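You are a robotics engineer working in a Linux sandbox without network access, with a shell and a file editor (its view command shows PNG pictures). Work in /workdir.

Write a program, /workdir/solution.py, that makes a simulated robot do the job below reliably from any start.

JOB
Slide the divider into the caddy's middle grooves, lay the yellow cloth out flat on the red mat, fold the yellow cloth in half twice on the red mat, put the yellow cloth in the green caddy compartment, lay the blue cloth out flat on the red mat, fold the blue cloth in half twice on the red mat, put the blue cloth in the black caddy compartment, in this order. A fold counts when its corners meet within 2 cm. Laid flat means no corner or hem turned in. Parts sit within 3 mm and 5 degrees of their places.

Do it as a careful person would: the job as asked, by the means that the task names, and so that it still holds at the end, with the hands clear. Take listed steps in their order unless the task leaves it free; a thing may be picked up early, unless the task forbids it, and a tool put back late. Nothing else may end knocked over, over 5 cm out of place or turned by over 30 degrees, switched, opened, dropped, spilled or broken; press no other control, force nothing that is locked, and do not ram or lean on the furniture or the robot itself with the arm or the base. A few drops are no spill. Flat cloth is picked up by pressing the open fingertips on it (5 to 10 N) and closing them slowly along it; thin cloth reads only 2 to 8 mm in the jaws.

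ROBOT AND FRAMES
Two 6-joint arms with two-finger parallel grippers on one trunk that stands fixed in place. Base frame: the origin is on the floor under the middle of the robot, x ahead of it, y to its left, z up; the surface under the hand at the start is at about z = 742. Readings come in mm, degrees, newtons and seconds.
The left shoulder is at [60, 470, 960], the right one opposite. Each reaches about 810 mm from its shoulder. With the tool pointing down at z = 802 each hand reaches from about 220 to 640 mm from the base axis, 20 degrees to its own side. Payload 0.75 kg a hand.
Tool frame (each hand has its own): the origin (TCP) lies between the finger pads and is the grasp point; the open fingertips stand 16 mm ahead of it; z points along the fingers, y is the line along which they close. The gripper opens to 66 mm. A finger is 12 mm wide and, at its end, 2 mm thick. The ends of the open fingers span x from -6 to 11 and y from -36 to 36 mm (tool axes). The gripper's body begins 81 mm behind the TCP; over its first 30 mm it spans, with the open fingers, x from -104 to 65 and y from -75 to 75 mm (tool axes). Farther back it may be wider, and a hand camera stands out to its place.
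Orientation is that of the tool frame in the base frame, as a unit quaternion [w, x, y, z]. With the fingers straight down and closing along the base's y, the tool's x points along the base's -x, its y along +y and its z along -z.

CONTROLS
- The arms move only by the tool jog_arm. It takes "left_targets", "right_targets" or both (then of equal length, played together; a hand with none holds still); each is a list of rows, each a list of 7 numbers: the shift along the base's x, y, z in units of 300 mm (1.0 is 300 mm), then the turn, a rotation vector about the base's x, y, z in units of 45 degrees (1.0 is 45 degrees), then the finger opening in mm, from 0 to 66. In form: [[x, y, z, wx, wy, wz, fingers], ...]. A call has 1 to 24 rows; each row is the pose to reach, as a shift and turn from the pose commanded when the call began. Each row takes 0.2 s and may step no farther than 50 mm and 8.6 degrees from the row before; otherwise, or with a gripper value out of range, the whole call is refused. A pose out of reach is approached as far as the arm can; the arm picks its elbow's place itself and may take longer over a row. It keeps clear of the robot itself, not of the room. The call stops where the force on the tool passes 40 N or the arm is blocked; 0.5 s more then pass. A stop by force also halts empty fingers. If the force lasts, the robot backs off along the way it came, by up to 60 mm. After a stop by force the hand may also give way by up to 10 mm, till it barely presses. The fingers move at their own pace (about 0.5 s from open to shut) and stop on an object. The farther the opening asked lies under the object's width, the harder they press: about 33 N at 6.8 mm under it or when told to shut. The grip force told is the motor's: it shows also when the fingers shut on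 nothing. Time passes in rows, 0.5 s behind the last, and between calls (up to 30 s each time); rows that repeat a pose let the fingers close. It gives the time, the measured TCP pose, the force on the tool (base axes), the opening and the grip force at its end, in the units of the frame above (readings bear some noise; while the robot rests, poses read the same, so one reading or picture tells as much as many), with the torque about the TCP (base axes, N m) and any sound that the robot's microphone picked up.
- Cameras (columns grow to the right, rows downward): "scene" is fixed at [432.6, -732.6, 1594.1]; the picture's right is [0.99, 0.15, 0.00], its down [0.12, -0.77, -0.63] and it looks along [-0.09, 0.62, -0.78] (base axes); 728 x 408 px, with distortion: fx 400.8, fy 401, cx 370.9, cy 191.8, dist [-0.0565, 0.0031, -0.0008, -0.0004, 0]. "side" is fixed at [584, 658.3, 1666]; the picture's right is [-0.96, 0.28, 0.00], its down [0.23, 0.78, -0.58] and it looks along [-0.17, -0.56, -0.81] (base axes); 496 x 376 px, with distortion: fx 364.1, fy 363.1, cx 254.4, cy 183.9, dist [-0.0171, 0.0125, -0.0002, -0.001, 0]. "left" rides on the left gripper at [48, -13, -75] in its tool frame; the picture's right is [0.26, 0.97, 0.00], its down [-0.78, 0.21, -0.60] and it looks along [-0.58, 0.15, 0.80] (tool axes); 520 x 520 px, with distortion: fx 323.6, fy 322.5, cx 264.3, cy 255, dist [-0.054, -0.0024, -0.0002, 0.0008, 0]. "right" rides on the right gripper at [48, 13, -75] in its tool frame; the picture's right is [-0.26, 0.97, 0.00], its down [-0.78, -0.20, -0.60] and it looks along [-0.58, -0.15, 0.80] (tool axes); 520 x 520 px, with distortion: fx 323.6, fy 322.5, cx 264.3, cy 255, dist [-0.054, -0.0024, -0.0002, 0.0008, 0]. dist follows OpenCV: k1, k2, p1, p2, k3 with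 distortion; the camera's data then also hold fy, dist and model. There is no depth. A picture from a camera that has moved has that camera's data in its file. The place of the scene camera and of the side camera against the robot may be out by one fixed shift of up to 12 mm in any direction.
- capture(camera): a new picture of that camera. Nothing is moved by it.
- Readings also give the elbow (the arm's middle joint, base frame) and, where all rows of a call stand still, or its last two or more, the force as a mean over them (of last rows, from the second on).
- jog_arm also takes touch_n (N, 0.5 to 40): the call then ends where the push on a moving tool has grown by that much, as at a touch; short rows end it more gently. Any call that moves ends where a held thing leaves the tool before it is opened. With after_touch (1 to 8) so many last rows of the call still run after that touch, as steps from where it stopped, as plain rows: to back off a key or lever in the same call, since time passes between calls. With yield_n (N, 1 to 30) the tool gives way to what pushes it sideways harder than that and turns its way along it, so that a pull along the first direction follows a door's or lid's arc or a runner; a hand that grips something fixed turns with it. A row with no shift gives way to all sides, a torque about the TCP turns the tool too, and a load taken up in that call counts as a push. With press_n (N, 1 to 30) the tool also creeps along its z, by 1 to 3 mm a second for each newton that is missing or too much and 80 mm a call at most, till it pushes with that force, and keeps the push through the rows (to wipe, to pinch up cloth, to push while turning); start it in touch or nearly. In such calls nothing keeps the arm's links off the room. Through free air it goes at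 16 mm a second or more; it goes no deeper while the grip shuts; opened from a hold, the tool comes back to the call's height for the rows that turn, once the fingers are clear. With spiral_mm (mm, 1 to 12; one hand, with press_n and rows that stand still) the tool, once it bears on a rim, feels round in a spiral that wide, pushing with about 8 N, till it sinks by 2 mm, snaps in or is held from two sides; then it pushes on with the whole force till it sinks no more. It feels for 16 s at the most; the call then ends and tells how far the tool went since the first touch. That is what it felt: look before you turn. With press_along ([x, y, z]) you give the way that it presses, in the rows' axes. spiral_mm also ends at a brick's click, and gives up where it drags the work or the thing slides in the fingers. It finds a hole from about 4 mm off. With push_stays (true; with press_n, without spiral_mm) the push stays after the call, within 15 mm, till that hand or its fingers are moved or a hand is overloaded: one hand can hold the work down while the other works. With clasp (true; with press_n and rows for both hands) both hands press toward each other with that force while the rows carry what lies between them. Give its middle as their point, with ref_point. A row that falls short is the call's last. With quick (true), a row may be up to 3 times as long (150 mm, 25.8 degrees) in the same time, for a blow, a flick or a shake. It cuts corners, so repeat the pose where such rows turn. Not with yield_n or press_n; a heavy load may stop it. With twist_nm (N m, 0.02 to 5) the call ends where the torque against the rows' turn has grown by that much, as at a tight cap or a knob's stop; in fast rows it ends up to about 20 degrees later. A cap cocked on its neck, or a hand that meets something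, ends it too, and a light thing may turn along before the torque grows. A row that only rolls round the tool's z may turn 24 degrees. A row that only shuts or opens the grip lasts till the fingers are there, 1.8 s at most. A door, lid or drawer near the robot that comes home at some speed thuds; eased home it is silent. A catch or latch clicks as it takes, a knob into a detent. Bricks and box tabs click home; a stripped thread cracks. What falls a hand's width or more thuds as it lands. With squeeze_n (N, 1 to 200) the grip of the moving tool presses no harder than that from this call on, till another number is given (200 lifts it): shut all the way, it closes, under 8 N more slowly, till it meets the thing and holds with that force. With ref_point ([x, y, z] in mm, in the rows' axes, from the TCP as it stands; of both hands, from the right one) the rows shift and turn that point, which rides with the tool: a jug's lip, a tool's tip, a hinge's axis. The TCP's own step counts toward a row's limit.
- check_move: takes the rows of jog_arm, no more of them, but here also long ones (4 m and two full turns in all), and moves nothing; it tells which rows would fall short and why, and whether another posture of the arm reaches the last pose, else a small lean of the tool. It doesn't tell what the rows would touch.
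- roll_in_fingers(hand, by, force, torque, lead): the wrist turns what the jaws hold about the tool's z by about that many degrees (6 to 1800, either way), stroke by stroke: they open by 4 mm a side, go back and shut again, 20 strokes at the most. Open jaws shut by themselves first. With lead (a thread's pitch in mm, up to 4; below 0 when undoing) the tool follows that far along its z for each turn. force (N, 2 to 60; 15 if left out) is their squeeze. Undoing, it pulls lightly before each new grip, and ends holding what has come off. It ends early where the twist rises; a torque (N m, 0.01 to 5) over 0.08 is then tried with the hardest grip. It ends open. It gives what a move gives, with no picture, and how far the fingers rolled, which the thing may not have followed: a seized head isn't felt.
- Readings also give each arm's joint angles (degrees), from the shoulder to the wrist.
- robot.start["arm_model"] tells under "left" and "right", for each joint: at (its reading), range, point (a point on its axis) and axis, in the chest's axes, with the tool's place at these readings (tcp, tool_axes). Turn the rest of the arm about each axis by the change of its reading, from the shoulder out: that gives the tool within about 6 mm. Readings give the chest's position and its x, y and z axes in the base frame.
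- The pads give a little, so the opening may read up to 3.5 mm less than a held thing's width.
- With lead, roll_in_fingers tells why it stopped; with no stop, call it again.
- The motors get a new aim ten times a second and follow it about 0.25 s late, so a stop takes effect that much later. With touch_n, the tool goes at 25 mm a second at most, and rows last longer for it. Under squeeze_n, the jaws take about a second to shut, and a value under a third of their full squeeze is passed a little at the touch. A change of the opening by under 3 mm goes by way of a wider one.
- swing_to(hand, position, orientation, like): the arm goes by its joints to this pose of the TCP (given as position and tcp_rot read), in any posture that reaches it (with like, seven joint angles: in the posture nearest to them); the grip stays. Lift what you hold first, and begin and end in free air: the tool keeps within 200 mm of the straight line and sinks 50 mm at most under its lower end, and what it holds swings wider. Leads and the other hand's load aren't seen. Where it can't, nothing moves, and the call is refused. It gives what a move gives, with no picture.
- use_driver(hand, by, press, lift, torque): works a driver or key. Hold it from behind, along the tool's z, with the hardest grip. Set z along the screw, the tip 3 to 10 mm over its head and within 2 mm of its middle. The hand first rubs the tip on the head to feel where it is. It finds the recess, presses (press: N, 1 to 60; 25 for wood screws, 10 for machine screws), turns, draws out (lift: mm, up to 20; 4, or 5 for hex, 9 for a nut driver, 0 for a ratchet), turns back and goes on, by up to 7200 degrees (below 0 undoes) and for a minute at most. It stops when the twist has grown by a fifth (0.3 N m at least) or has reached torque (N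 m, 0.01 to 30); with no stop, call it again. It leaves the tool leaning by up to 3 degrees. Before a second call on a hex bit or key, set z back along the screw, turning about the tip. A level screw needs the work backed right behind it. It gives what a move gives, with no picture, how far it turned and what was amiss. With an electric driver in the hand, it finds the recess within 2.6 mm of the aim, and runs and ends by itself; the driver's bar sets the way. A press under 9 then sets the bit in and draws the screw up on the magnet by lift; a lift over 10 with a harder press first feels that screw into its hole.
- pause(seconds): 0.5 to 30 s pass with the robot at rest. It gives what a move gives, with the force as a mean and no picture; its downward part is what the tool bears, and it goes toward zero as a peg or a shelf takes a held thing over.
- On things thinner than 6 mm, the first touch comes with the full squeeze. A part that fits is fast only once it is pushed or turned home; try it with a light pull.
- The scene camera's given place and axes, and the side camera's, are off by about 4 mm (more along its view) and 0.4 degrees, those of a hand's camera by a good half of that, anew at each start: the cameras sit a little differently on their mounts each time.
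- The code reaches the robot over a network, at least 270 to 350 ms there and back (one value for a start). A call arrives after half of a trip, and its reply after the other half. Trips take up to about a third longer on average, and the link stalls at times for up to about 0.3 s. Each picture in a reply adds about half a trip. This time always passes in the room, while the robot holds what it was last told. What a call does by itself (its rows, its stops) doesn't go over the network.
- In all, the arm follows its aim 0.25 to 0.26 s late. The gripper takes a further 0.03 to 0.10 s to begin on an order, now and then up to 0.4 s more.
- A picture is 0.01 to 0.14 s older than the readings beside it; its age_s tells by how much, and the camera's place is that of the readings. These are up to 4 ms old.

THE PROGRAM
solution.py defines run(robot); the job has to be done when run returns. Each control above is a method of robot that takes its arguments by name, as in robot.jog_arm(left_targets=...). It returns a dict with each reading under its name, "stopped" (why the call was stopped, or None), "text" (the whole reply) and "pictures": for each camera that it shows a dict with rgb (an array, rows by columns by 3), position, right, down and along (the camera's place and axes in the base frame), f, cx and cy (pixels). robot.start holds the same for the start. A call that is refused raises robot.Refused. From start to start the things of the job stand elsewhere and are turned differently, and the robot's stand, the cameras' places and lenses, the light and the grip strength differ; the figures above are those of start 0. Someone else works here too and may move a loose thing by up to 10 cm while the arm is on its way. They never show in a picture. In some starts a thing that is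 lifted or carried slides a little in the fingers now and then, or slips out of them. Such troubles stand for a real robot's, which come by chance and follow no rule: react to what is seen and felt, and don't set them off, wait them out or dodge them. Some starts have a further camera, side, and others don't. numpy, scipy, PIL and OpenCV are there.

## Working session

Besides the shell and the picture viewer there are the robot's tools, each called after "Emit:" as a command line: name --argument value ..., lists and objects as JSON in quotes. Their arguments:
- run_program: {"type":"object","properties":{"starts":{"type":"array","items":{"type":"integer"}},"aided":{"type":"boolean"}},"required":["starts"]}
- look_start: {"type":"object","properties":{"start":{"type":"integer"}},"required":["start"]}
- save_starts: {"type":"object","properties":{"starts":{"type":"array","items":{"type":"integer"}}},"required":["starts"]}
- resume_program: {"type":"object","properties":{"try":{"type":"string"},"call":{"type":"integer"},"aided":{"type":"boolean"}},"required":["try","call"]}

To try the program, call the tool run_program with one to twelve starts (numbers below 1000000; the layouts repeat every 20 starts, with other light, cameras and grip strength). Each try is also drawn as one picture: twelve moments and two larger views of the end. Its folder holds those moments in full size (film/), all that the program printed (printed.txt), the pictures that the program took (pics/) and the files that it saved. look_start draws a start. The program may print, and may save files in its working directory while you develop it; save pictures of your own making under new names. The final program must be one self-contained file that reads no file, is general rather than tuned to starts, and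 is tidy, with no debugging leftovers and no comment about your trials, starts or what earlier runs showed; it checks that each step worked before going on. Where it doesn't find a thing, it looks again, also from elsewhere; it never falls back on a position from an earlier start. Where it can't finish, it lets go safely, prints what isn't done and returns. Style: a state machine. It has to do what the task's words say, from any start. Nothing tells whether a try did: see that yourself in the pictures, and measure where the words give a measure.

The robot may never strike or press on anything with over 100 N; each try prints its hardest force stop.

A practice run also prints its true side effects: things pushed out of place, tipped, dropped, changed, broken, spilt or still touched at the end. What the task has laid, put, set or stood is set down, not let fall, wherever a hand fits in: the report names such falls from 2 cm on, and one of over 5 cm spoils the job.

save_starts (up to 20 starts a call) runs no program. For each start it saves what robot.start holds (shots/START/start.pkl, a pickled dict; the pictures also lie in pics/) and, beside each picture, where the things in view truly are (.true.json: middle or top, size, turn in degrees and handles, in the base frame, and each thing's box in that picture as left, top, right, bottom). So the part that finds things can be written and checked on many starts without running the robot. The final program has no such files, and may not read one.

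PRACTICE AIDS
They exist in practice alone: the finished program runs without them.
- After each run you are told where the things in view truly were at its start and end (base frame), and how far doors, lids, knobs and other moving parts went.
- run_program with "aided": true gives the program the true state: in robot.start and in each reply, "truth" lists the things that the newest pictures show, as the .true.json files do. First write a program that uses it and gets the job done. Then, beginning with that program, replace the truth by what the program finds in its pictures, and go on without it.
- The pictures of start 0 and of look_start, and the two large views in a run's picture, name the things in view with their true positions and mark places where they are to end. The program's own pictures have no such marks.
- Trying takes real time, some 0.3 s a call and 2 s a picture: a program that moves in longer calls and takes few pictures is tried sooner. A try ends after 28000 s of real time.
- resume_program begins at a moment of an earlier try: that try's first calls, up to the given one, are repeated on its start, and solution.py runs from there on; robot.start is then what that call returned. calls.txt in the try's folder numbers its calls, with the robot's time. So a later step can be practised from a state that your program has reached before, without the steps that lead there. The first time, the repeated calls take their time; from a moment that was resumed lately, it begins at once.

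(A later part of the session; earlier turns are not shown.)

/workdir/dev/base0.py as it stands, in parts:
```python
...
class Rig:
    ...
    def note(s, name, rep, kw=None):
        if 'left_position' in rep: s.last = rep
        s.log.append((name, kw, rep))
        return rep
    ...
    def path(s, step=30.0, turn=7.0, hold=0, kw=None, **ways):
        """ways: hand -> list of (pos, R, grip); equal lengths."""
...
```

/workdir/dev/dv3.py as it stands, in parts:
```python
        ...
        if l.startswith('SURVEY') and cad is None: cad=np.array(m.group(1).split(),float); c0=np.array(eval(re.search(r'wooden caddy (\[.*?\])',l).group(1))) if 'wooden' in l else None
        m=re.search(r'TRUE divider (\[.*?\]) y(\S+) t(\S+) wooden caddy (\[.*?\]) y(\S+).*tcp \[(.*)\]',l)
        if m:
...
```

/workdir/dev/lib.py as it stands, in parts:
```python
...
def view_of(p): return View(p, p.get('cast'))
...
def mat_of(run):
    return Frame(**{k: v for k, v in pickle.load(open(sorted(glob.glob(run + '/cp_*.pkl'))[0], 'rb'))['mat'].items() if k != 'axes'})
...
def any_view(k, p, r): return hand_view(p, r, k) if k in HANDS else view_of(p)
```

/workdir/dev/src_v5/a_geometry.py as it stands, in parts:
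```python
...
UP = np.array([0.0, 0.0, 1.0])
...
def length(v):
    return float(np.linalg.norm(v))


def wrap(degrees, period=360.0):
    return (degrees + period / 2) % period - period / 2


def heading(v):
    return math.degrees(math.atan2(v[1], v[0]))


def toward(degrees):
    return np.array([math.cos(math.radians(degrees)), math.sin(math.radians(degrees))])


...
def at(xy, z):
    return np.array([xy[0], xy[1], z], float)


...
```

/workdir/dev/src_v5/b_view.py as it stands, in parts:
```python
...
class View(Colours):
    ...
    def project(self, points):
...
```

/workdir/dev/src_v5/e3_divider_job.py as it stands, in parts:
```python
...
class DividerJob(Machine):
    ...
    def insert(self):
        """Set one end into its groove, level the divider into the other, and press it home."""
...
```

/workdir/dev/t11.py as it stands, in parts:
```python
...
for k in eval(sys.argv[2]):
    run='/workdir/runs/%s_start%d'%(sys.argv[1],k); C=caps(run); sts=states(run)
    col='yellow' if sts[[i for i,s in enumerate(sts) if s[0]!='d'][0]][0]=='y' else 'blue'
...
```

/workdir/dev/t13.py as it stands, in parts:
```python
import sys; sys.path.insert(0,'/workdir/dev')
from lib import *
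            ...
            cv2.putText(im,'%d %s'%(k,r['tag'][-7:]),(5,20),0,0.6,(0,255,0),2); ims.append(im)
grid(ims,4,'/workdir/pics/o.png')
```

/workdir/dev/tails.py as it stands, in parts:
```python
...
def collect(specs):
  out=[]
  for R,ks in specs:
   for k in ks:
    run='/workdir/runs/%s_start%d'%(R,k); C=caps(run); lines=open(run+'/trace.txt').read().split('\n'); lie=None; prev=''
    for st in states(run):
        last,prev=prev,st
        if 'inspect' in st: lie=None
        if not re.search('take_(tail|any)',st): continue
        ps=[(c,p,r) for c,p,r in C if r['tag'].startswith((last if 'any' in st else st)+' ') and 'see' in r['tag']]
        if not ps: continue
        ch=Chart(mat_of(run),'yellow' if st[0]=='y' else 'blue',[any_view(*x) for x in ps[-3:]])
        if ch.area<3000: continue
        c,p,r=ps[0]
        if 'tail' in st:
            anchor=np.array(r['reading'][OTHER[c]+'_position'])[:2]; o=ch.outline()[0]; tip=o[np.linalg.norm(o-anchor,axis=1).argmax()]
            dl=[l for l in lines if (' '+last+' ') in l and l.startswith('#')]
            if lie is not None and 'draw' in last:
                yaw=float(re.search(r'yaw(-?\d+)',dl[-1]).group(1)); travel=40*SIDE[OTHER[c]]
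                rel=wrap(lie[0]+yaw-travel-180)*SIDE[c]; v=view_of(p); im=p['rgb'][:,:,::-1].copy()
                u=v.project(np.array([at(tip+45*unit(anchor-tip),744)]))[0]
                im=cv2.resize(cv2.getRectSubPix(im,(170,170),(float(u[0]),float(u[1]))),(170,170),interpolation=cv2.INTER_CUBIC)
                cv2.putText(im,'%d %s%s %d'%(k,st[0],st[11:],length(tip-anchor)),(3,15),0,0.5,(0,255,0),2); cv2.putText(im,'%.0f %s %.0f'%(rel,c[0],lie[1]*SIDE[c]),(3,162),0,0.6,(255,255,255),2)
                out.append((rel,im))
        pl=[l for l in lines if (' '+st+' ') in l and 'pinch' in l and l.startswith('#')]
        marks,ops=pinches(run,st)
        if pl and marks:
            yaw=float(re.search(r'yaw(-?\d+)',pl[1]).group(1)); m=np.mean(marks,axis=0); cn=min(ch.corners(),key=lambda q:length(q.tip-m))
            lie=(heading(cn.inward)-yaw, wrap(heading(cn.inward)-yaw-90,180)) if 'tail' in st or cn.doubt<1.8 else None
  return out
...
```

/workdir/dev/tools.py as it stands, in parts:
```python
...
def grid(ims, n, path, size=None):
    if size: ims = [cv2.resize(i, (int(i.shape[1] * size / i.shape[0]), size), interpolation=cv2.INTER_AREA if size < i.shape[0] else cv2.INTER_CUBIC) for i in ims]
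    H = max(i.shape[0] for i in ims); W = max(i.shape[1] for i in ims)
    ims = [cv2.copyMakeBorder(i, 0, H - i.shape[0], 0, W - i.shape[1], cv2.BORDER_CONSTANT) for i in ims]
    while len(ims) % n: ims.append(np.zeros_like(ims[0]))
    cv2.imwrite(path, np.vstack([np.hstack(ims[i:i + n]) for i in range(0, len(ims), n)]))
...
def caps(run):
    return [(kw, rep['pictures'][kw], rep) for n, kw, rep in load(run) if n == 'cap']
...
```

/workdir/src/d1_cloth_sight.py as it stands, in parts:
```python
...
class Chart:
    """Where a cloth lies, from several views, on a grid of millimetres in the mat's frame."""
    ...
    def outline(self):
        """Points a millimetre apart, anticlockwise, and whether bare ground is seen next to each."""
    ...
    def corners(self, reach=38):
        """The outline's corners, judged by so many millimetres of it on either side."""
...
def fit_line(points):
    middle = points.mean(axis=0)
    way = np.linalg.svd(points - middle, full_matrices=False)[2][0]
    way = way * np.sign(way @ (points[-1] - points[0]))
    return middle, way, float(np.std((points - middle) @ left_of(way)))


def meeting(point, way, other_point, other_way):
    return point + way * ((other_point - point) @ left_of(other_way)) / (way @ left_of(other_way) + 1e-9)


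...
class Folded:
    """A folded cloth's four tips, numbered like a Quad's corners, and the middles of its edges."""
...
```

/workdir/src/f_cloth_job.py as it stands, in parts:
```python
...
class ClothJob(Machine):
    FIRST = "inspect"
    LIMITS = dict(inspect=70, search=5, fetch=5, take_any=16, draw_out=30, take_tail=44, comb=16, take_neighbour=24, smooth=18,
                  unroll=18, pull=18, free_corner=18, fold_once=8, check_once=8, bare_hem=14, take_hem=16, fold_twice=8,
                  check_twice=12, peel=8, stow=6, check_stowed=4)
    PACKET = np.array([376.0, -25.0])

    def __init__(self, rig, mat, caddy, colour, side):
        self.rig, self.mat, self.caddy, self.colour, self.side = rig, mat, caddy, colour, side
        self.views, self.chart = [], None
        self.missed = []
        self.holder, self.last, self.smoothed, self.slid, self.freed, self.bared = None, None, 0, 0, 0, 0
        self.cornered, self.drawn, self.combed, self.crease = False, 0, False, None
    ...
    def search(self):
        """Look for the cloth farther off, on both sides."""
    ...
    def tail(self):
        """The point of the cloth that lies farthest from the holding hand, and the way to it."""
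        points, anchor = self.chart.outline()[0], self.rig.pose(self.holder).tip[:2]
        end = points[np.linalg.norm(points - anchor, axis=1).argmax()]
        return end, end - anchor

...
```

Emit:
run_program --starts '[168,169,170,171,172,173,174,175,176,177,178,179]' --aided true

```text
start 168: the program ran to its end; ended at 108 s after 63 calls; force stops 0; side effects: dusting cloth is still touched; picture: runs/025_start168/film.png
truly, at the start (base frame, mm): divider middle [326.0, -246.0, 770.0], turned -8.0 degrees; yellow cloth middle [319.0, 320.0, 761.0]; red mat top [400.0, 0.0, 742.0], turned -90.0 degrees; green caddy compartment top [297.0, -405.0, 747.0], turned -90.0 degrees; blue cloth middle [538.0, 335.0, 757.0]; black caddy compartment top [513.0, -405.0, 747.0], turned -90.0 degrees; slotted rest middle [326.0, -246.0, 749.0], turned -8.0 degrees; wooden caddy middle [405.0, -405.0, 761.0], turned -90.0 degrees
truly, at the end (base frame, mm): divider middle [326.0, -246.0, 770.0], turned -8.0 degrees; yellow cloth middle [319.0, 319.0, 761.0]; red mat top [400.0, 0.0, 742.0], turned -90.0 degrees; green caddy compartment top [297.0, -405.0, 747.0], turned -90.0 degrees; blue cloth middle [410.0, 74.0, 1080.0]; black caddy compartment top [513.0, -405.0, 747.0], turned -90.0 degrees; slotted rest middle [326.0, -246.0, 749.0], turned -8.0 degrees; wooden caddy middle [405.0, -405.0, 761.0], turned -90.0 degrees

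start 169: the program ran to its end; ended at 101 s after 61 calls; force stops 0; side effects: dusting cloth is still touched; picture: runs/025_start169/film.png
truly, at the start (base frame, mm): divider middle [356.0, -261.0, 770.0], turned 1.0 degrees; yellow cloth middle [319.0, 320.0, 761.0]; red mat top [400.0, 0.0, 742.0], turned -90.0 degrees; green caddy compartment top [297.0, -405.0, 747.0], turned -90.0 degrees; blue cloth middle [538.0, 335.0, 757.0]; black caddy compartment top [513.0, -405.0, 747.0], turned -90.0 degrees; slotted rest middle [356.0, -261.0, 749.0], turned 1.0 degrees; wooden caddy middle [405.0, -405.0, 761.0], turned -90.0 degrees
truly, at the end (base frame, mm): divider middle [356.0, -261.0, 770.0], turned 1.0 degrees; yellow cloth middle [319.0, 320.0, 761.0]; red mat top [400.0, 0.0, 742.0], turned -90.0 degrees; green caddy compartment top [297.0, -405.0, 747.0], turned -90.0 degrees; blue cloth middle [412.0, 73.0, 1066.0]; black caddy compartment top [513.0, -405.0, 747.0], turned -90.0 degrees; slotted rest middle [356.0, -261.0, 749.0], turned 1.0 degrees; wooden caddy middle [405.0, -405.0, 761.0], turned -90.0 degrees

start 170: the program ran to its end; ended at 130 s after 70 calls; force stops 0; side effects: dusting cloth is still touched; picture: runs/025_start170/film.png
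truly, at the start (base frame, mm): divider middle [356.0, -254.0, 770.0], turned -8.0 degrees; yellow cloth middle [319.0, 320.0, 761.0]; red mat top [400.0, 0.0, 742.0], turned -90.0 degrees; green caddy compartment top [297.0, -405.0, 747.0], turned -90.0 degrees; blue cloth middle [538.0, 335.0, 757.0]; black caddy compartment top [513.0, -405.0, 747.0], turned -90.0 degrees; slotted rest middle [356.0, -254.0, 749.0], turned -8.0 degrees; wooden caddy middle [405.0, -405.0, 761.0], turned -90.0 degrees
truly, at the end (base frame, mm): divider middle [356.0, -254.0, 770.0], turned -8.0 degrees; yellow cloth middle [319.0, 319.0, 761.0]; red mat top [400.0, 0.0, 742.0], turned -90.0 degrees; green caddy compartment top [297.0, -405.0, 747.0], turned -90.0 degrees; blue cloth middle [413.0, 57.0, 1063.0]; black caddy compartment top [513.0, -405.0, 747.0], turned -90.0 degrees; slotted rest middle [356.0, -254.0, 749.0], turned -8.0 degrees; wooden caddy middle [405.0, -405.0, 761.0], turned -90.0 degrees

start 171: the program ran to its end; ended at 122 s after 67 calls; force stops 0; side effects: dusting cloth is still touched; picture: runs/025_start171/film.png
truly, at the start (base frame, mm): divider middle [333.0, -190.0, 770.0], turned 1.0 degrees; yellow cloth middle [369.0, 370.0, 761.0]; red mat top [450.0, 50.0, 742.0], turned -90.0 degrees; green caddy compartment top [347.0, -355.0, 747.0], turned -90.0 degrees; blue cloth middle [588.0, 385.0, 757.0]; black caddy compartment top [563.0, -355.0, 747.0], turned -90.0 degrees; slotted rest middle [333.0, -190.0, 749.0], turned 1.0 degrees; wooden caddy middle [455.0, -355.0, 761.0], turned -90.0 degrees
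truly, at the end (base frame, mm): divider middle [333.0, -190.0, 770.0], turned 1.0 degrees; yellow cloth middle [369.0, 370.0, 761.0]; red mat top [450.0, 50.0, 742.0], turned -90.0 degrees; green caddy compartment top [347.0, -355.0, 747.0], turned -90.0 degrees; blue cloth middle [424.0, 84.0, 1066.0]; black caddy compartment top [563.0, -355.0, 747.0], turned -90.0 degrees; slotted rest middle [333.0, -190.0, 749.0], turned 1.0 degrees; wooden caddy middle [455.0, -355.0, 761.0], turned -90.0 degrees

start 172: the program ran to its end; ended at 115 s after 62 calls; force stops 0; side effects: dusting cloth is still touched; picture: runs/025_start172/film.png
truly, at the start (base frame, mm): divider middle [296.0, -251.0, 770.0], turned 8.0 degrees; yellow cloth middle [319.0, 320.0, 761.0]; red mat top [400.0, 0.0, 742.0], turned -90.0 degrees; green caddy compartment top [297.0, -405.0, 747.0], turned -90.0 degrees; blue cloth middle [538.0, 335.0, 757.0]; black caddy compartment top [513.0, -405.0, 747.0], turned -90.0 degrees; slotted rest middle [296.0, -251.0, 749.0], turned 8.0 degrees; wooden caddy middle [405.0, -405.0, 761.0], turned -90.0 degrees
truly, at the end (base frame, mm): divider middle [296.0, -251.0, 770.0], turned 8.0 degrees; yellow cloth middle [319.0, 319.0, 761.0]; red mat top [400.0, 0.0, 742.0], turned -90.0 degrees; green caddy compartment top [297.0, -405.0, 747.0], turned -90.0 degrees; blue cloth middle [424.0, 59.0, 1064.0]; black caddy compartment top [513.0, -405.0, 747.0], turned -90.0 degrees; slotted rest middle [296.0, -251.0, 749.0], turned 8.0 degrees; wooden caddy middle [405.0, -405.0, 761.0], turned -90.0 degrees

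start 173: the program ran to its end; ended at 118 s after 64 calls; force stops 0; side effects: dusting cloth is still touched; picture: runs/025_start173/film.png
truly, at the start (base frame, mm): divider middle [336.0, -243.0, 770.0], turned 5.0 degrees; yellow cloth middle [369.0, 320.0, 761.0]; red mat top [450.0, 0.0, 742.0], turned -90.0 degrees; green caddy compartment top [347.0, -405.0, 747.0], turned -90.0 degrees; blue cloth middle [588.0, 335.0, 757.0]; black caddy compartment top [563.0, -405.0, 747.0], turned -90.0 degrees; slotted rest middle [336.0, -243.0, 749.0], turned 5.0 degrees; wooden caddy middle [455.0, -405.0, 761.0], turned -90.0 degrees
truly, at the end (base frame, mm): divider middle [336.0, -243.0, 770.0], turned 5.0 degrees; yellow cloth middle [370.0, 319.0, 761.0]; red mat top [450.0, 0.0, 742.0], turned -90.0 degrees; green caddy compartment top [347.0, -405.0, 747.0], turned -90.0 degrees; blue cloth middle [434.0, 70.0, 1061.0]; black caddy compartment top [563.0, -405.0, 747.0], turned -90.0 degrees; slotted rest middle [336.0, -243.0, 749.0], turned 5.0 degrees; wooden caddy middle [455.0, -405.0, 761.0], turned -90.0 degrees

start 174: the program ran to its end; ended at 124 s after 65 calls; force stops 0; side effects: dusting cloth is still touched; picture: runs/025_start174/film.png
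truly, at the start (base frame, mm): divider middle [423.0, -242.0, 770.0], turned -3.0 degrees; yellow cloth middle [319.0, 320.0, 761.0]; red mat top [400.0, 0.0, 742.0], turned -90.0 degrees; green caddy compartment top [297.0, -405.0, 747.0], turned -90.0 degrees; blue cloth middle [538.0, 335.0, 757.0]; black caddy compartment top [513.0, -405.0, 747.0], turned -90.0 degrees; slotted rest middle [423.0, -242.0, 749.0], turned -3.0 degrees
truly, at the end (base frame, mm): divider middle [423.0, -242.0, 770.0], turned -3.0 degrees; yellow cloth middle [320.0, 319.0, 761.0]; red mat top [400.0, 0.0, 742.0], turned -90.0 degrees; green caddy compartment top [297.0, -405.0, 747.0], turned -90.0 degrees; blue cloth middle [409.0, 56.0, 1077.0]; black caddy compartment top [513.0, -405.0, 747.0], turned -90.0 degrees; slotted rest middle [423.0, -242.0, 749.0], turned -3.0 degrees; wooden caddy middle [405.0, -405.0, 761.0], turned -90.0 degrees

start 175: the program ran to its end; ended at 112 s after 62 calls; force stops 0; side effects: dusting cloth is still touched; picture: runs/025_start175/film.png
truly, at the start (base frame, mm): divider middle [369.0, -237.0, 770.0], turned 0.0 degrees; yellow cloth middle [319.0, 320.0, 761.0]; red mat top [400.0, 0.0, 742.0], turned -90.0 degrees; green caddy compartment top [297.0, -405.0, 747.0], turned -90.0 degrees; blue cloth middle [538.0, 335.0, 757.0]; black caddy compartment top [513.0, -405.0, 747.0], turned -90.0 degrees; slotted rest middle [369.0, -237.0, 749.0], turned 0.0 degrees; wooden caddy middle [405.0, -405.0, 761.0], turned -90.0 degrees
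truly, at the end (base frame, mm): divider middle [369.0, -237.0, 770.0], turned 0.0 degrees; yellow cloth middle [319.0, 319.0, 761.0]; red mat top [400.0, 0.0, 742.0], turned -90.0 degrees; green caddy compartment top [297.0, -405.0, 747.0], turned -90.0 degrees; blue cloth middle [418.0, 76.0, 1062.0]; black caddy compartment top [513.0, -405.0, 747.0], turned -90.0 degrees; slotted rest middle [369.0, -237.0, 749.0], turned 0.0 degrees; wooden caddy middle [405.0, -405.0, 761.0], turned -90.0 degrees

start 176: the program ran to its end; ended at 119 s after 67 calls; force stops 0; side effects: dusting cloth is still touched; picture: runs/025_start176/film.png
truly, at the start (base frame, mm): divider middle [321.0, -254.0, 770.0], turned 9.0 degrees; yellow cloth middle [319.0, 320.0, 761.0]; red mat top [400.0, 0.0, 742.0], turned -90.0 degrees; green caddy compartment top [297.0, -405.0, 747.0], turned -90.0 degrees; blue cloth middle [538.0, 335.0, 757.0]; black caddy compartment top [513.0, -405.0, 747.0], turned -90.0 degrees; slotted rest middle [321.0, -254.0, 749.0], turned 9.0 degrees
truly, at the end (base frame, mm): divider middle [321.0, -254.0, 770.0], turned 9.0 degrees; yellow cloth middle [319.0, 319.0, 761.0]; red mat top [400.0, 0.0, 742.0], turned -90.0 degrees; green caddy compartment top [297.0, -405.0, 747.0], turned -90.0 degrees; blue cloth middle [421.0, 75.0, 1074.0]; black caddy compartment top [513.0, -405.0, 747.0], turned -90.0 degrees; slotted rest middle [321.0, -254.0, 749.0], turned 9.0 degrees; wooden caddy middle [405.0, -405.0, 761.0], turned -90.0 degrees

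start 177: the program ran to its end; ended at 114 s after 66 calls; force stops 0; side effects: dusting cloth is still touched; picture: runs/025_start177/film.png
truly, at the start (base frame, mm): divider middle [344.0, -245.0, 770.0], turned -1.0 degrees; yellow cloth middle [319.0, 320.0, 761.0]; red mat top [400.0, 0.0, 742.0], turned -90.0 degrees; green caddy compartment top [297.0, -405.0, 747.0], turned -90.0 degrees; blue cloth middle [538.0, 335.0, 757.0]; black caddy compartment top [513.0, -405.0, 747.0], turned -90.0 degrees; slotted rest middle [344.0, -245.0, 749.0], turned -1.0 degrees; wooden caddy middle [405.0, -405.0, 761.0], turned -90.0 degrees
truly, at the end (base frame, mm): divider middle [344.0, -245.0, 770.0], turned -1.0 degrees; yellow cloth middle [319.0, 320.0, 761.0]; red mat top [400.0, 0.0, 742.0], turned -90.0 degrees; green caddy compartment top [297.0, -405.0, 747.0], turned -90.0 degrees; blue cloth middle [420.0, 60.0, 1059.0]; black caddy compartment top [513.0, -405.0, 747.0], turned -90.0 degrees; slotted rest middle [344.0, -245.0, 749.0], turned -1.0 degrees; wooden caddy middle [405.0, -405.0, 761.0], turned -90.0 degrees

start 178: the program ran to its end; ended at 120 s after 62 calls; force stops 0; side effects: dusting cloth is still touched; picture: runs/025_start178/film.png
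truly, at the start (base frame, mm): divider middle [372.0, -246.0, 770.0], turned -3.0 degrees; yellow cloth middle [319.0, 320.0, 761.0]; red mat top [400.0, 0.0, 742.0], turned -90.0 degrees; green caddy compartment top [297.0, -405.0, 747.0], turned -90.0 degrees; blue cloth middle [538.0, 335.0, 757.0]; black caddy compartment top [513.0, -405.0, 747.0], turned -90.0 degrees; slotted rest middle [372.0, -246.0, 749.0], turned -3.0 degrees; wooden caddy middle [405.0, -405.0, 761.0], turned -90.0 degrees
truly, at the end (base frame, mm): divider middle [372.0, -246.0, 770.0], turned -3.0 degrees; yellow cloth middle [319.0, 319.0, 761.0]; red mat top [400.0, 0.0, 742.0], turned -90.0 degrees; green caddy compartment top [297.0, -405.0, 747.0], turned -90.0 degrees; blue cloth middle [410.0, 77.0, 1076.0]; black caddy compartment top [513.0, -405.0, 747.0], turned -90.0 degrees; slotted rest middle [372.0, -246.0, 749.0], turned -3.0 degrees; wooden caddy middle [405.0, -405.0, 761.0], turned -90.0 degrees

start 179: the program ran to its end; ended at 106 s after 63 calls; force stops 0; side effects: dusting cloth is still touched; picture: runs/025_start179/film.png
truly, at the start (base frame, mm): divider middle [347.0, -206.0, 770.0], turned 0.0 degrees; yellow cloth middle [369.0, 370.0, 761.0]; red mat top [450.0, 50.0, 742.0], turned -90.0 degrees; green caddy compartment top [347.0, -355.0, 747.0], turned -90.0 degrees; blue cloth middle [588.0, 385.0, 757.0]; black caddy compartment top [563.0, -355.0, 747.0], turned -90.0 degrees; slotted rest middle [347.0, -206.0, 749.0], turned 0.0 degrees; wooden caddy middle [455.0, -355.0, 761.0], turned -90.0 degrees
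truly, at the end (base frame, mm): divider middle [347.0, -206.0, 770.0], turned 0.0 degrees; yellow cloth middle [370.0, 369.0, 761.0]; red mat top [450.0, 50.0, 742.0], turned -90.0 degrees; green caddy compartment top [347.0, -355.0, 747.0], turned -90.0 degrees; blue cloth middle [424.0, 73.0, 1063.0]; black caddy compartment top [563.0, -355.0, 747.0], turned -90.0 degrees; slotted rest middle [347.0, -206.0, 749.0], turned 0.0 degrees; wooden caddy middle [455.0, -355.0, 761.0], turned -90.0 degrees
```

```bash
cd /workdir/dev; for k in $(seq 168 179); do echo "-- $k"; grep -E 'TAIL|MOVE|Error' ../runs/025_start$k/trace.txt | cut -c1-110; done; cat > t14.py <<'EOF'
import sys; sys.path.insert(0,'/workdir/dev')
from lib import *
ims=[]
for k in eval(sys.argv[2]):
    run='/workdir/runs/%s_start%d'%(sys.argv[1],k)
    ends=[np.array(re.search(r'\[(.*)\]',l).group(1).split(),float) for l in open(run+'/trace.txt') if l.startswith('SIDE')]
    i=0
    for c,p,r in caps(run):
        v=view_of(p)
        if ' side ' in r['tag']: u=v.project(at(ends[i],748))[0]; i+=1; h=130
        elif 'hang a' in r['tag']: u=(330,225); h=170
        else: continue
        im=cv2.getRectSubPix(p['rgb'][:,:,::-1].copy(),(h,h),(float(u[0]),float(u[1])))[::-1,::-1]
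        im=(255*(cv2.resize(im,(310,310),interpolation=cv2.INTER_CUBIC)/255.)**0.7).astype(np.uint8)
        cv2.putText(im,'%d %s'%(k,r['tag'][-9:]),(5,20),0,0.6,(0,255,0),2); ims.append(im)
grid(ims,6,'/workdir/pics/o.png')
EOF
rm -f ../pics/o.png; python3 t14.py 025 "[168,174,170,176,172,178,169,175,171,177,173,179]"
```

```text
-- 168
TAIL f0 before far 341 doubt 2.5 angle 100 blunt 7.8 [359.5 -25.3]
TAIL f0 after0 far 345 doubt 1.5 angle 93 blunt 5.3 [360.7 -31.4]
-- 169
TAIL f1 before far 299 doubt 1.7 angle 93 blunt 6.2 [372.2  24.1]
TAIL f1 after0 far 301 doubt 1.0 angle 95 blunt 2.8 [370.9  22.8]
-- 170
TAIL f0 before far 339 doubt 2.1 angle 87 blunt 7.8 [398.3 -50.7]
TAIL f0 after1 far 361 doubt 2.2 angle 83 blunt 7.5 [443.2 -30.2]
-- 171
TAIL f1 before far 287 doubt 4.4 angle 62 blunt 12.1 [363.1  93.4]
TAIL f1 after1 far 312 doubt 4.0 angle 68 blunt 8.1 [402.3 110.7]
-- 172
TAIL f0 before far 336 doubt 2.6 angle 100 blunt 8.3 [361.9 -16.6]
TAIL f0 after2 far 342 doubt 2.3 angle 88 blunt 8.6 [362.1 -23.6]
-- 173
TAIL f1 before far 296 doubt 2.8 angle 69 blunt 6.9 [358.2  61.3]
TAIL f1 after2 far 224 doubt 27.1 angle 345 blunt 49.7 [408.7 121.1]
-- 174
TAIL f0 before far 346 doubt 1.6 angle 91 blunt 6.3 [372.9 -43.5]
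TAIL f0 after0 far 347 doubt 1.3 angle 90 blunt 5.3 [373.1 -44.7]
-- 175
TAIL f1 before far 281 doubt 1.7 angle 83 blunt 5.3 [374.3  55.5]
TAIL f1 after0 far 281 doubt 2.2 angle 89 blunt 3.5 [377.5  51.4]
-- 176
TAIL f0 before far 340 doubt 1.9 angle 92 blunt 7.3 [381.  -50.2]
TAIL f0 after1 far 363 doubt 2.3 angle 82 blunt 7.5 [422.4 -26.6]
-- 177
TAIL f1 before far 307 doubt 2.7 angle 103 blunt 8.1 [372.  24.]
TAIL f1 after1 far 338 doubt 2.7 angle 81 blunt 8.8 [409.6  28.3]
-- 178
TAIL f0 before far 341 doubt 2.2 angle 94 blunt 8.0 [375.  -38.9]
TAIL f0 after2 far 339 doubt 2.5 angle 83 blunt 8.5 [385.5 -46.6]
-- 179
TAIL f1 before far 286 doubt 1.6 angle 102 blunt 4.1 [363.9  98.5]
TAIL f1 after2 far 196 doubt 1.5 angle 92 blunt 5.0 [424.4 213.3]
```

View /workdir/pics/o.png

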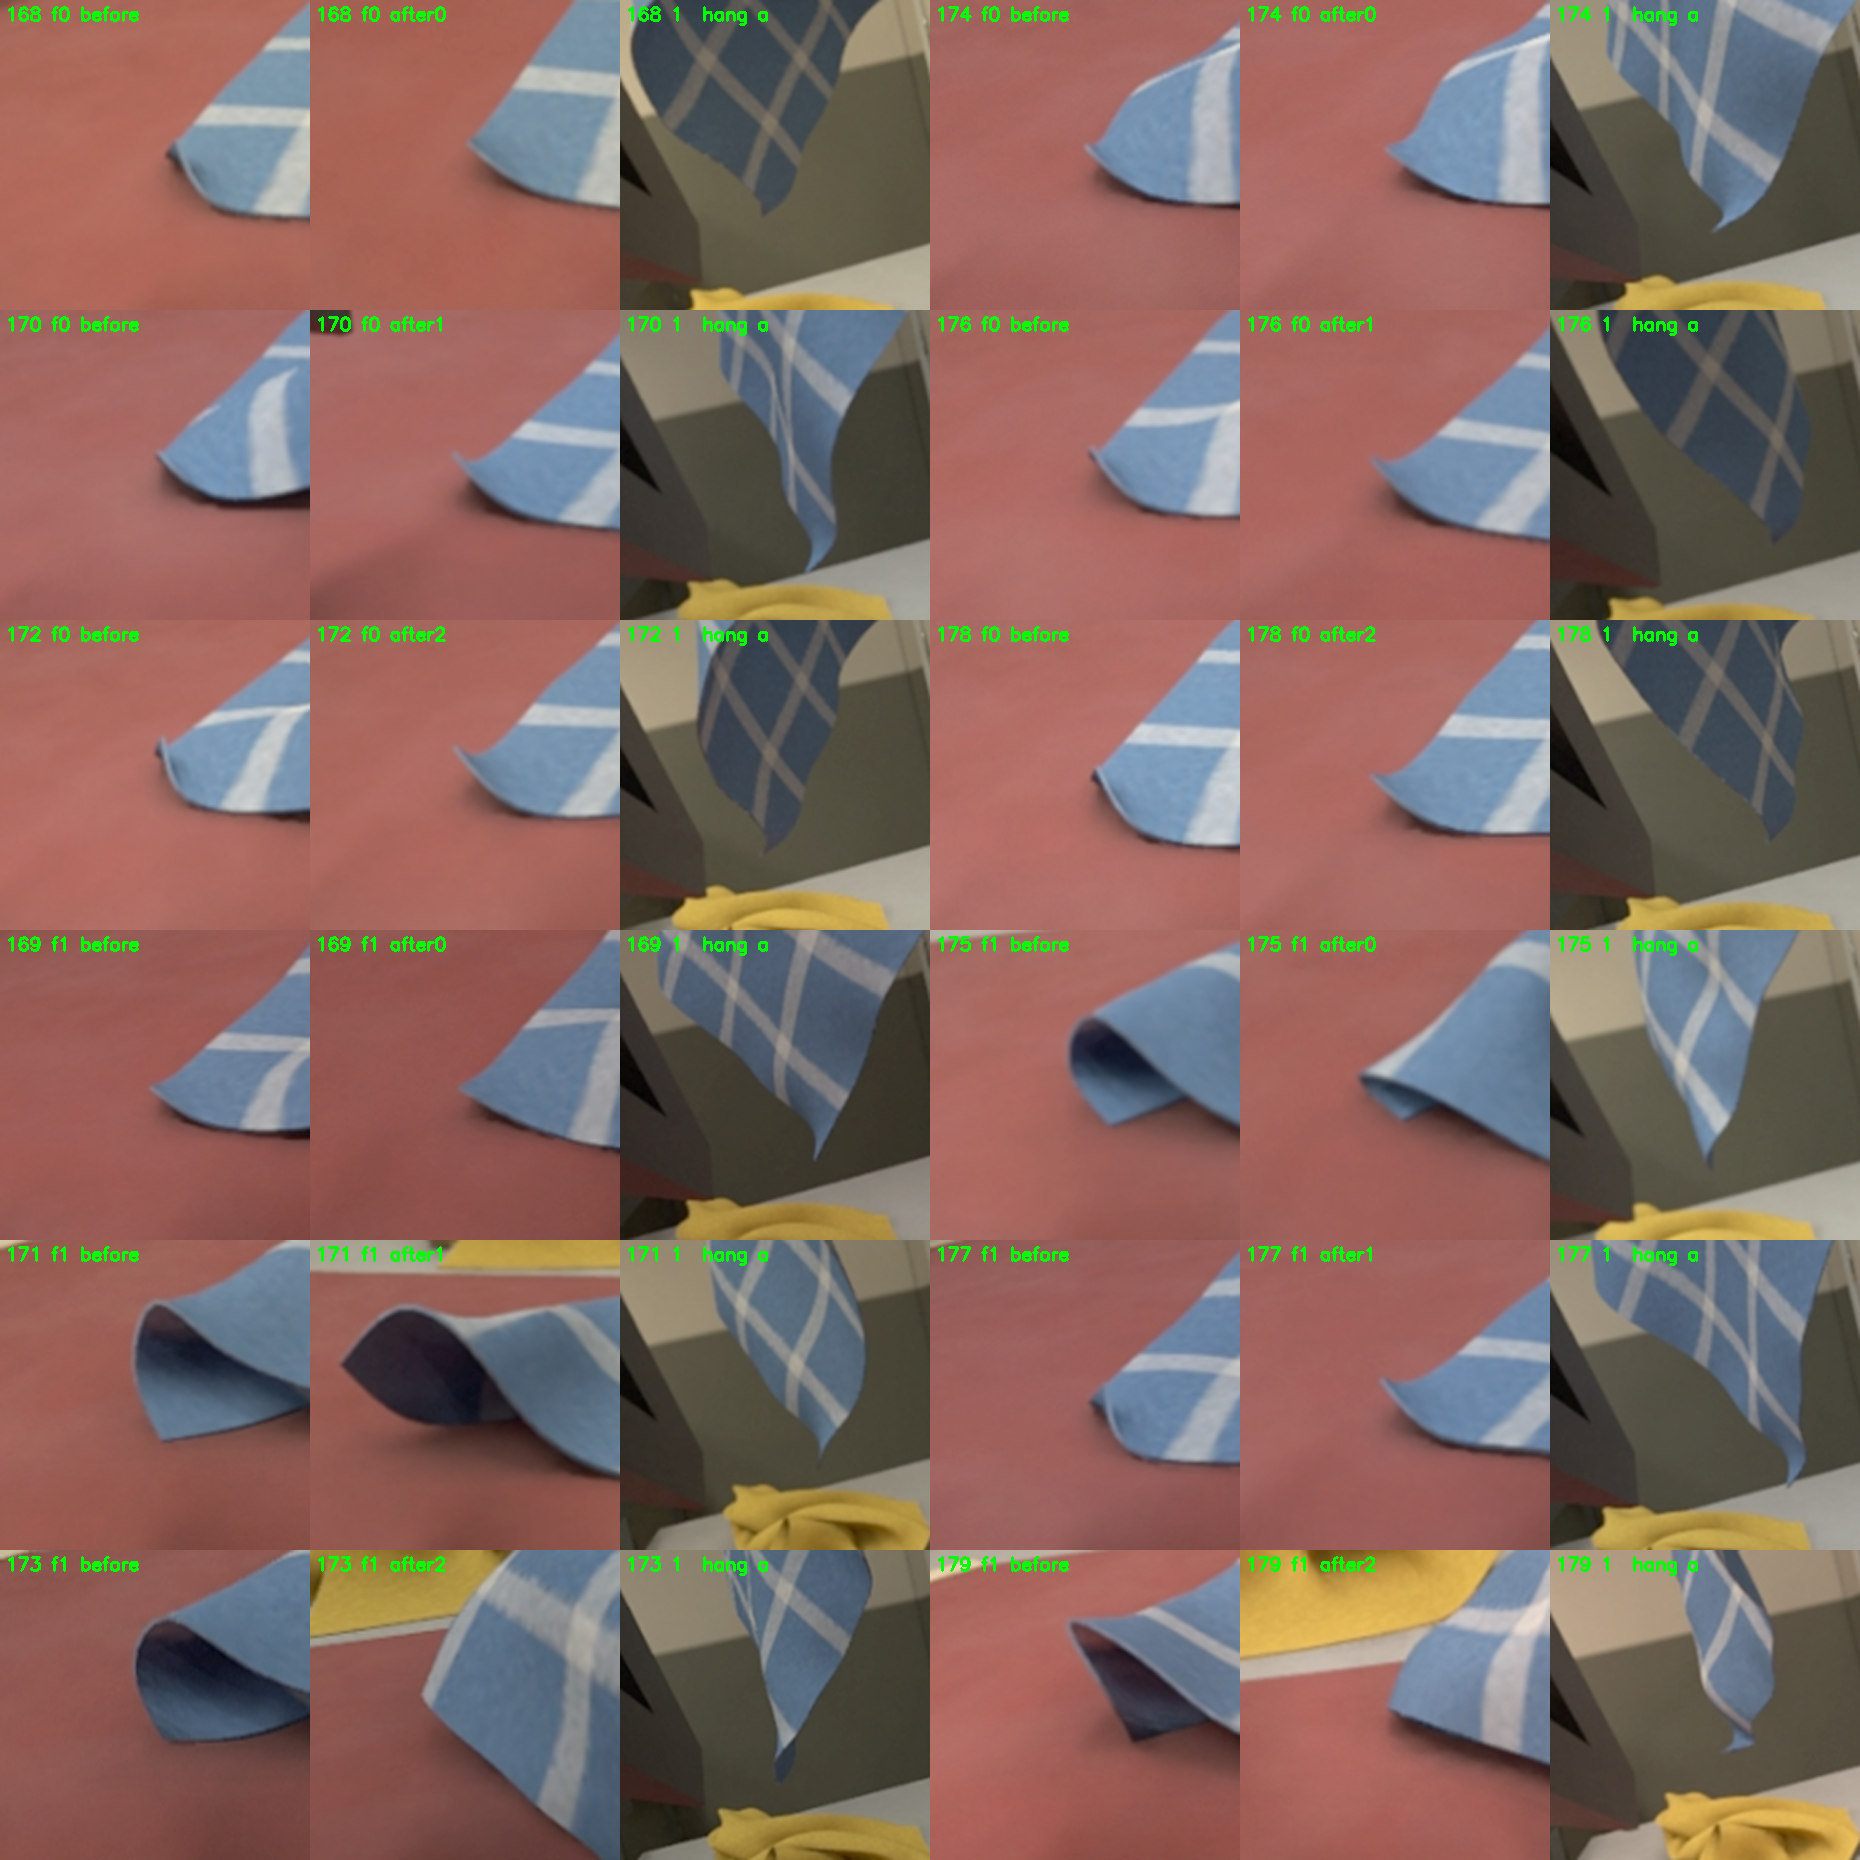

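```bash
cd /workdir
cd dev; cat > t15.py <<'EOF'
import sys; sys.path.insert(0,'/workdir/dev')
from lib import *
# close-ups of the packet's free corner, with a 20 mm scale
ims=[]
for k in eval(sys.argv[2]):
    run='/workdir/runs/%s_start%d'%(sys.argv[1],k); C=caps(run)
    tags=sorted({r['tag'].split()[0] for c,p,r in C if 'check_twice' in r['tag'] and 'closeup' in r['tag']})
    for t in tags:
        col='yellow' if t[0]=='y' else 'blue'
        top=[(c,p,r) for c,p,r in C if r['tag'].startswith(t+' ') and 'closeup' not in r['tag']]
        ch=Chart(mat_of(run),col,[any_view(*e) for e in top]); tip=Folded(ch).tips[1]
        for c,p,r in C:
            if r['tag'].startswith(t+' ') and c=='right':
                v=view_of(p); g=np.stack(np.meshgrid(np.arange(60,-25,-0.2),np.arange(60,-25,-0.2),indexing='ij'),-1)+tip
                px=v.project(np.c_[g.reshape(-1,2),np.full(g.size//2,747)]).astype(np.float32).reshape(*g.shape[:2],2)
                im=cv2.remap(p['rgb'][:,:,::-1].copy(),px,None,cv2.INTER_CUBIC); im=(255*(im/255.)**0.7).astype(np.uint8)
                cv2.line(im,(10,410),(110,410),(255,255,255),2); cv2.putText(im,'%d %s'%(k,t),(5,20),0,0.6,(0,255,0),2); ims.append(im)
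grid(ims,int(sys.argv[3]),'/workdir/pics/o.png',int(sys.argv[4]))
EOF
rm -f ../pics/o.png; python3 t15.py 023 "[147,150,151,153]" 4 400
```

```text
(no output)
```

View /workdir/pics/o.png

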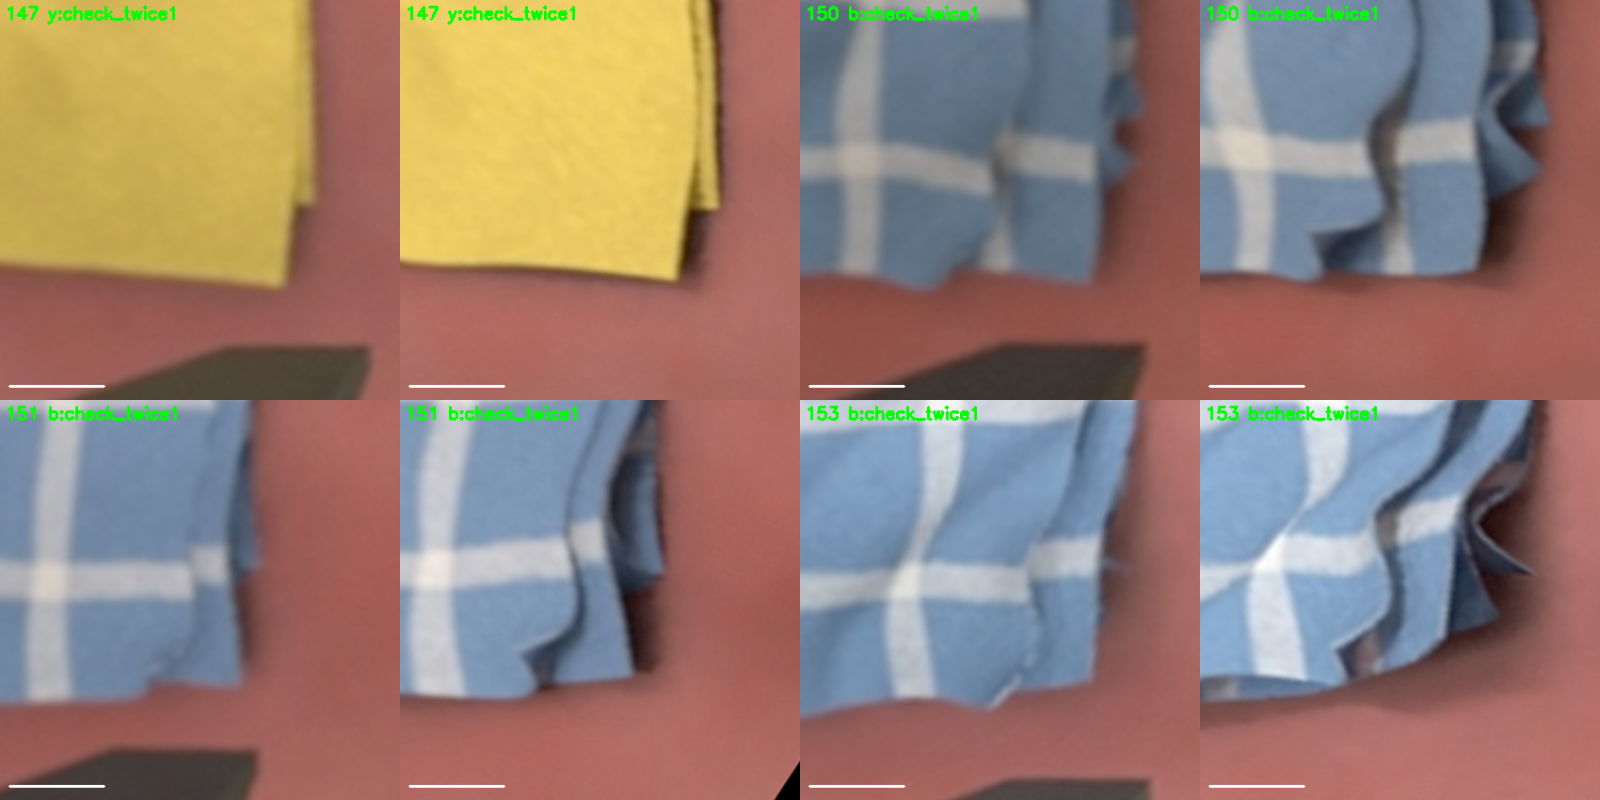

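```bash
cd /workdir
cd dev; cat charts.py | head -40; cat > t16.py <<'EOF'
import sys; sys.path.insert(0,'/workdir/dev')
from charts import *
def feat(ch,anchor):
    P,free=ch.outline(); k=np.linalg.norm(P-anchor,axis=1).argmax()
    cs=[(length(c.tip-P[k]),i,c) for i,c in enumerate(ch.corners())]; c=min(cs)[2]
    k=np.linalg.norm(P-c.tip,axis=1).argmin(); P=np.roll(P,-k,axis=0); sides=P,np.roll(P[::-1],1,axis=0)
    L=[fit_line(s[16:66]) for s in sides]; ang=(heading(L[1][1])-heading(L[0][1]))%360
    X=meeting(*L[0][:2],*L[1][:2]); inw=toward(heading(L[0][1])+ang/2)
    return c,ang,L[0][2]+L[1][2],length(X-P[0]),wrap(heading(inw)-heading(anchor-P[0])),length(P[0]-anchor)
ims=[]
for R,ks in eval(sys.argv[1]):
  for k in ks:
    run='/workdir/runs/%s_start%d'%(R,k); C=caps(run)
    for i,(c,p,r) in enumerate(C):
        if c!='right' or not (r['tag'].endswith('look_tail.see') or re.search(r'take_tail1 see$',r['tag']) or (r['tag'].endswith('see') and C[i+1][0]=='scene' and R in('024','025'))): continue
        col='yellow' if r['tag'][0]=='y' else 'blue'
        vs=[any_view(c,p,r)]+[view_of(q) for d,q,_ in C[i+1:i+3] if d in('scene','side')]
        ch=Chart(mat_of(run),col,vs); anchor=np.array(r['reading']['left_position'][:2])
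        cn,ang,res,gap,off,far=feat(ch,anchor)
        v=vs[0]; g=np.stack(np.meshgrid(np.arange(115,-25,-0.6),np.arange(115,-25,-0.6),indexing='ij'),-1)+cn.tip
        px=v.project(np.c_[g.reshape(-1,2),np.full(g.size//2,744)]).astype(np.float32).reshape(*g.shape[:2],2)
        im=cv2.remap(p['rgb'][:,:,::-1].copy(),px,None,cv2.INTER_CUBIC)
        cv2.putText(im,'%d d%.1f far%.0f'%(k,cn.doubt,far),(3,16),0,0.55,(0,255,0),2); cv2.putText(im,'a%.0f r%.1f g%.0f o%.0f'%(ang,res,gap,off),(3,226),0,0.55,(255,255,255),2); ims.append(im)
grid(ims,8,'/workdir/pics/o.png',234)
EOF
rm -f ../pics/o.png; python3 t16.py "[('023',range(143,155)),('024',range(156,168)),('025',range(168,180))]"
```

```text
import sys; sys.path.insert(0,'/workdir/dev')
from lib import *
import re
def pinches(run, state):
    """fingertip pairs where the hands came down in that state"""
    out=[]; lines=[l for l in open(run+'/trace.txt') if (' '+state+' ') in l and 'pinch' in l]
    for l in lines[1:2]:
        for m in re.finditer(r'\| (\w) tip\[([^\]]*)\] aim\S*.*? yaw(-?\d+).*? o([\d.]+)', l):
            tip=np.array(m.group(2).split(),float)[:2]; d=toward(float(m.group(3))+90)*float(m.group(4))/2
            out+= [tip+d, tip-d]
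    ops=re.findall(r' o([\d.]+) g(\d+)', lines[-1]) if lines else []
    return out, ' '.join('%s/%s'%o for o in ops)
def chart_img(run, state, crop=(60,560,0,500), scale=0.62, sub='see', marks_from=None):
    vs=[view_of(p) for k,p,r in caps(run) if r['tag'].startswith(state+' ') and re.search(sub, r['tag'])]
    if not vs: return None
    ch=Chart(mat_of(run),'yellow' if state[0]=='y' else 'blue',vs); marks,ops=pinches(run,marks_from or state)
    im=draw_chart(ch,vs,1.0,marks)
    im=im[crop[0]:crop[1], im.shape[1]-crop[3]:im.shape[1]-crop[2]].copy()
    cv2.putText(im,'%s %s %d %s'%(run.split('start')[-1],state[2:].replace('take_','')[:4]+state[-1],ch.area//1000,ops),(5,26),0,0.9,(255,255,255),2)
    return cv2.resize(im,None,fx=scale,fy=scale,interpolation=cv2.INTER_AREA)
def states(run): return [l.split()[1] for l in open(run+'/trace.txt') if l.startswith('==')]
if __name__=='__main__':
    ims=[]
    for k in eval(sys.argv[2]):
        run='/workdir/runs/%s_start%d'%(sys.argv[1],k)
        for st in states(run):
            if any(re.search(t,st) for t in sys.argv[3].split(',')):
                im=chart_img(run,st,scale=float(sys.argv[5]) if len(sys.argv)>5 else 0.62)
                if im is not None: ims.append(im)
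    grid(ims,int(sys.argv[4]),'/workdir/pics/o.png')Traceback (most recent call last):
  File "/workdir/dev/t16.py", line 15, in <module>
    if c!='right' or not (r['tag'].endswith('look_tail.see') or re.search(r'take_tail1 see$',r['tag']) or (r['tag'].endswith('see') and C[i+1][0]=='scene' and R in('024','025'))): continue
                                                                                                                                        ~^^^^^
IndexError: list index out of range
```

View /workdir/pics/o.png

```text
The path /workdir/pics/o.png does not exist. Please provide a valid path.
```

```bash
cd /workdir/dev; sed -i "s/r\['tag'\].endswith('see') and C\[i+1\]/r['tag'].endswith('see') and i+1<len(C) and C[i+1]/" t16.py; python3 t16.py "[('023',range(143,155)),('024',range(156,168)),('025',range(168,180))]"
```

```text
(no output)
```

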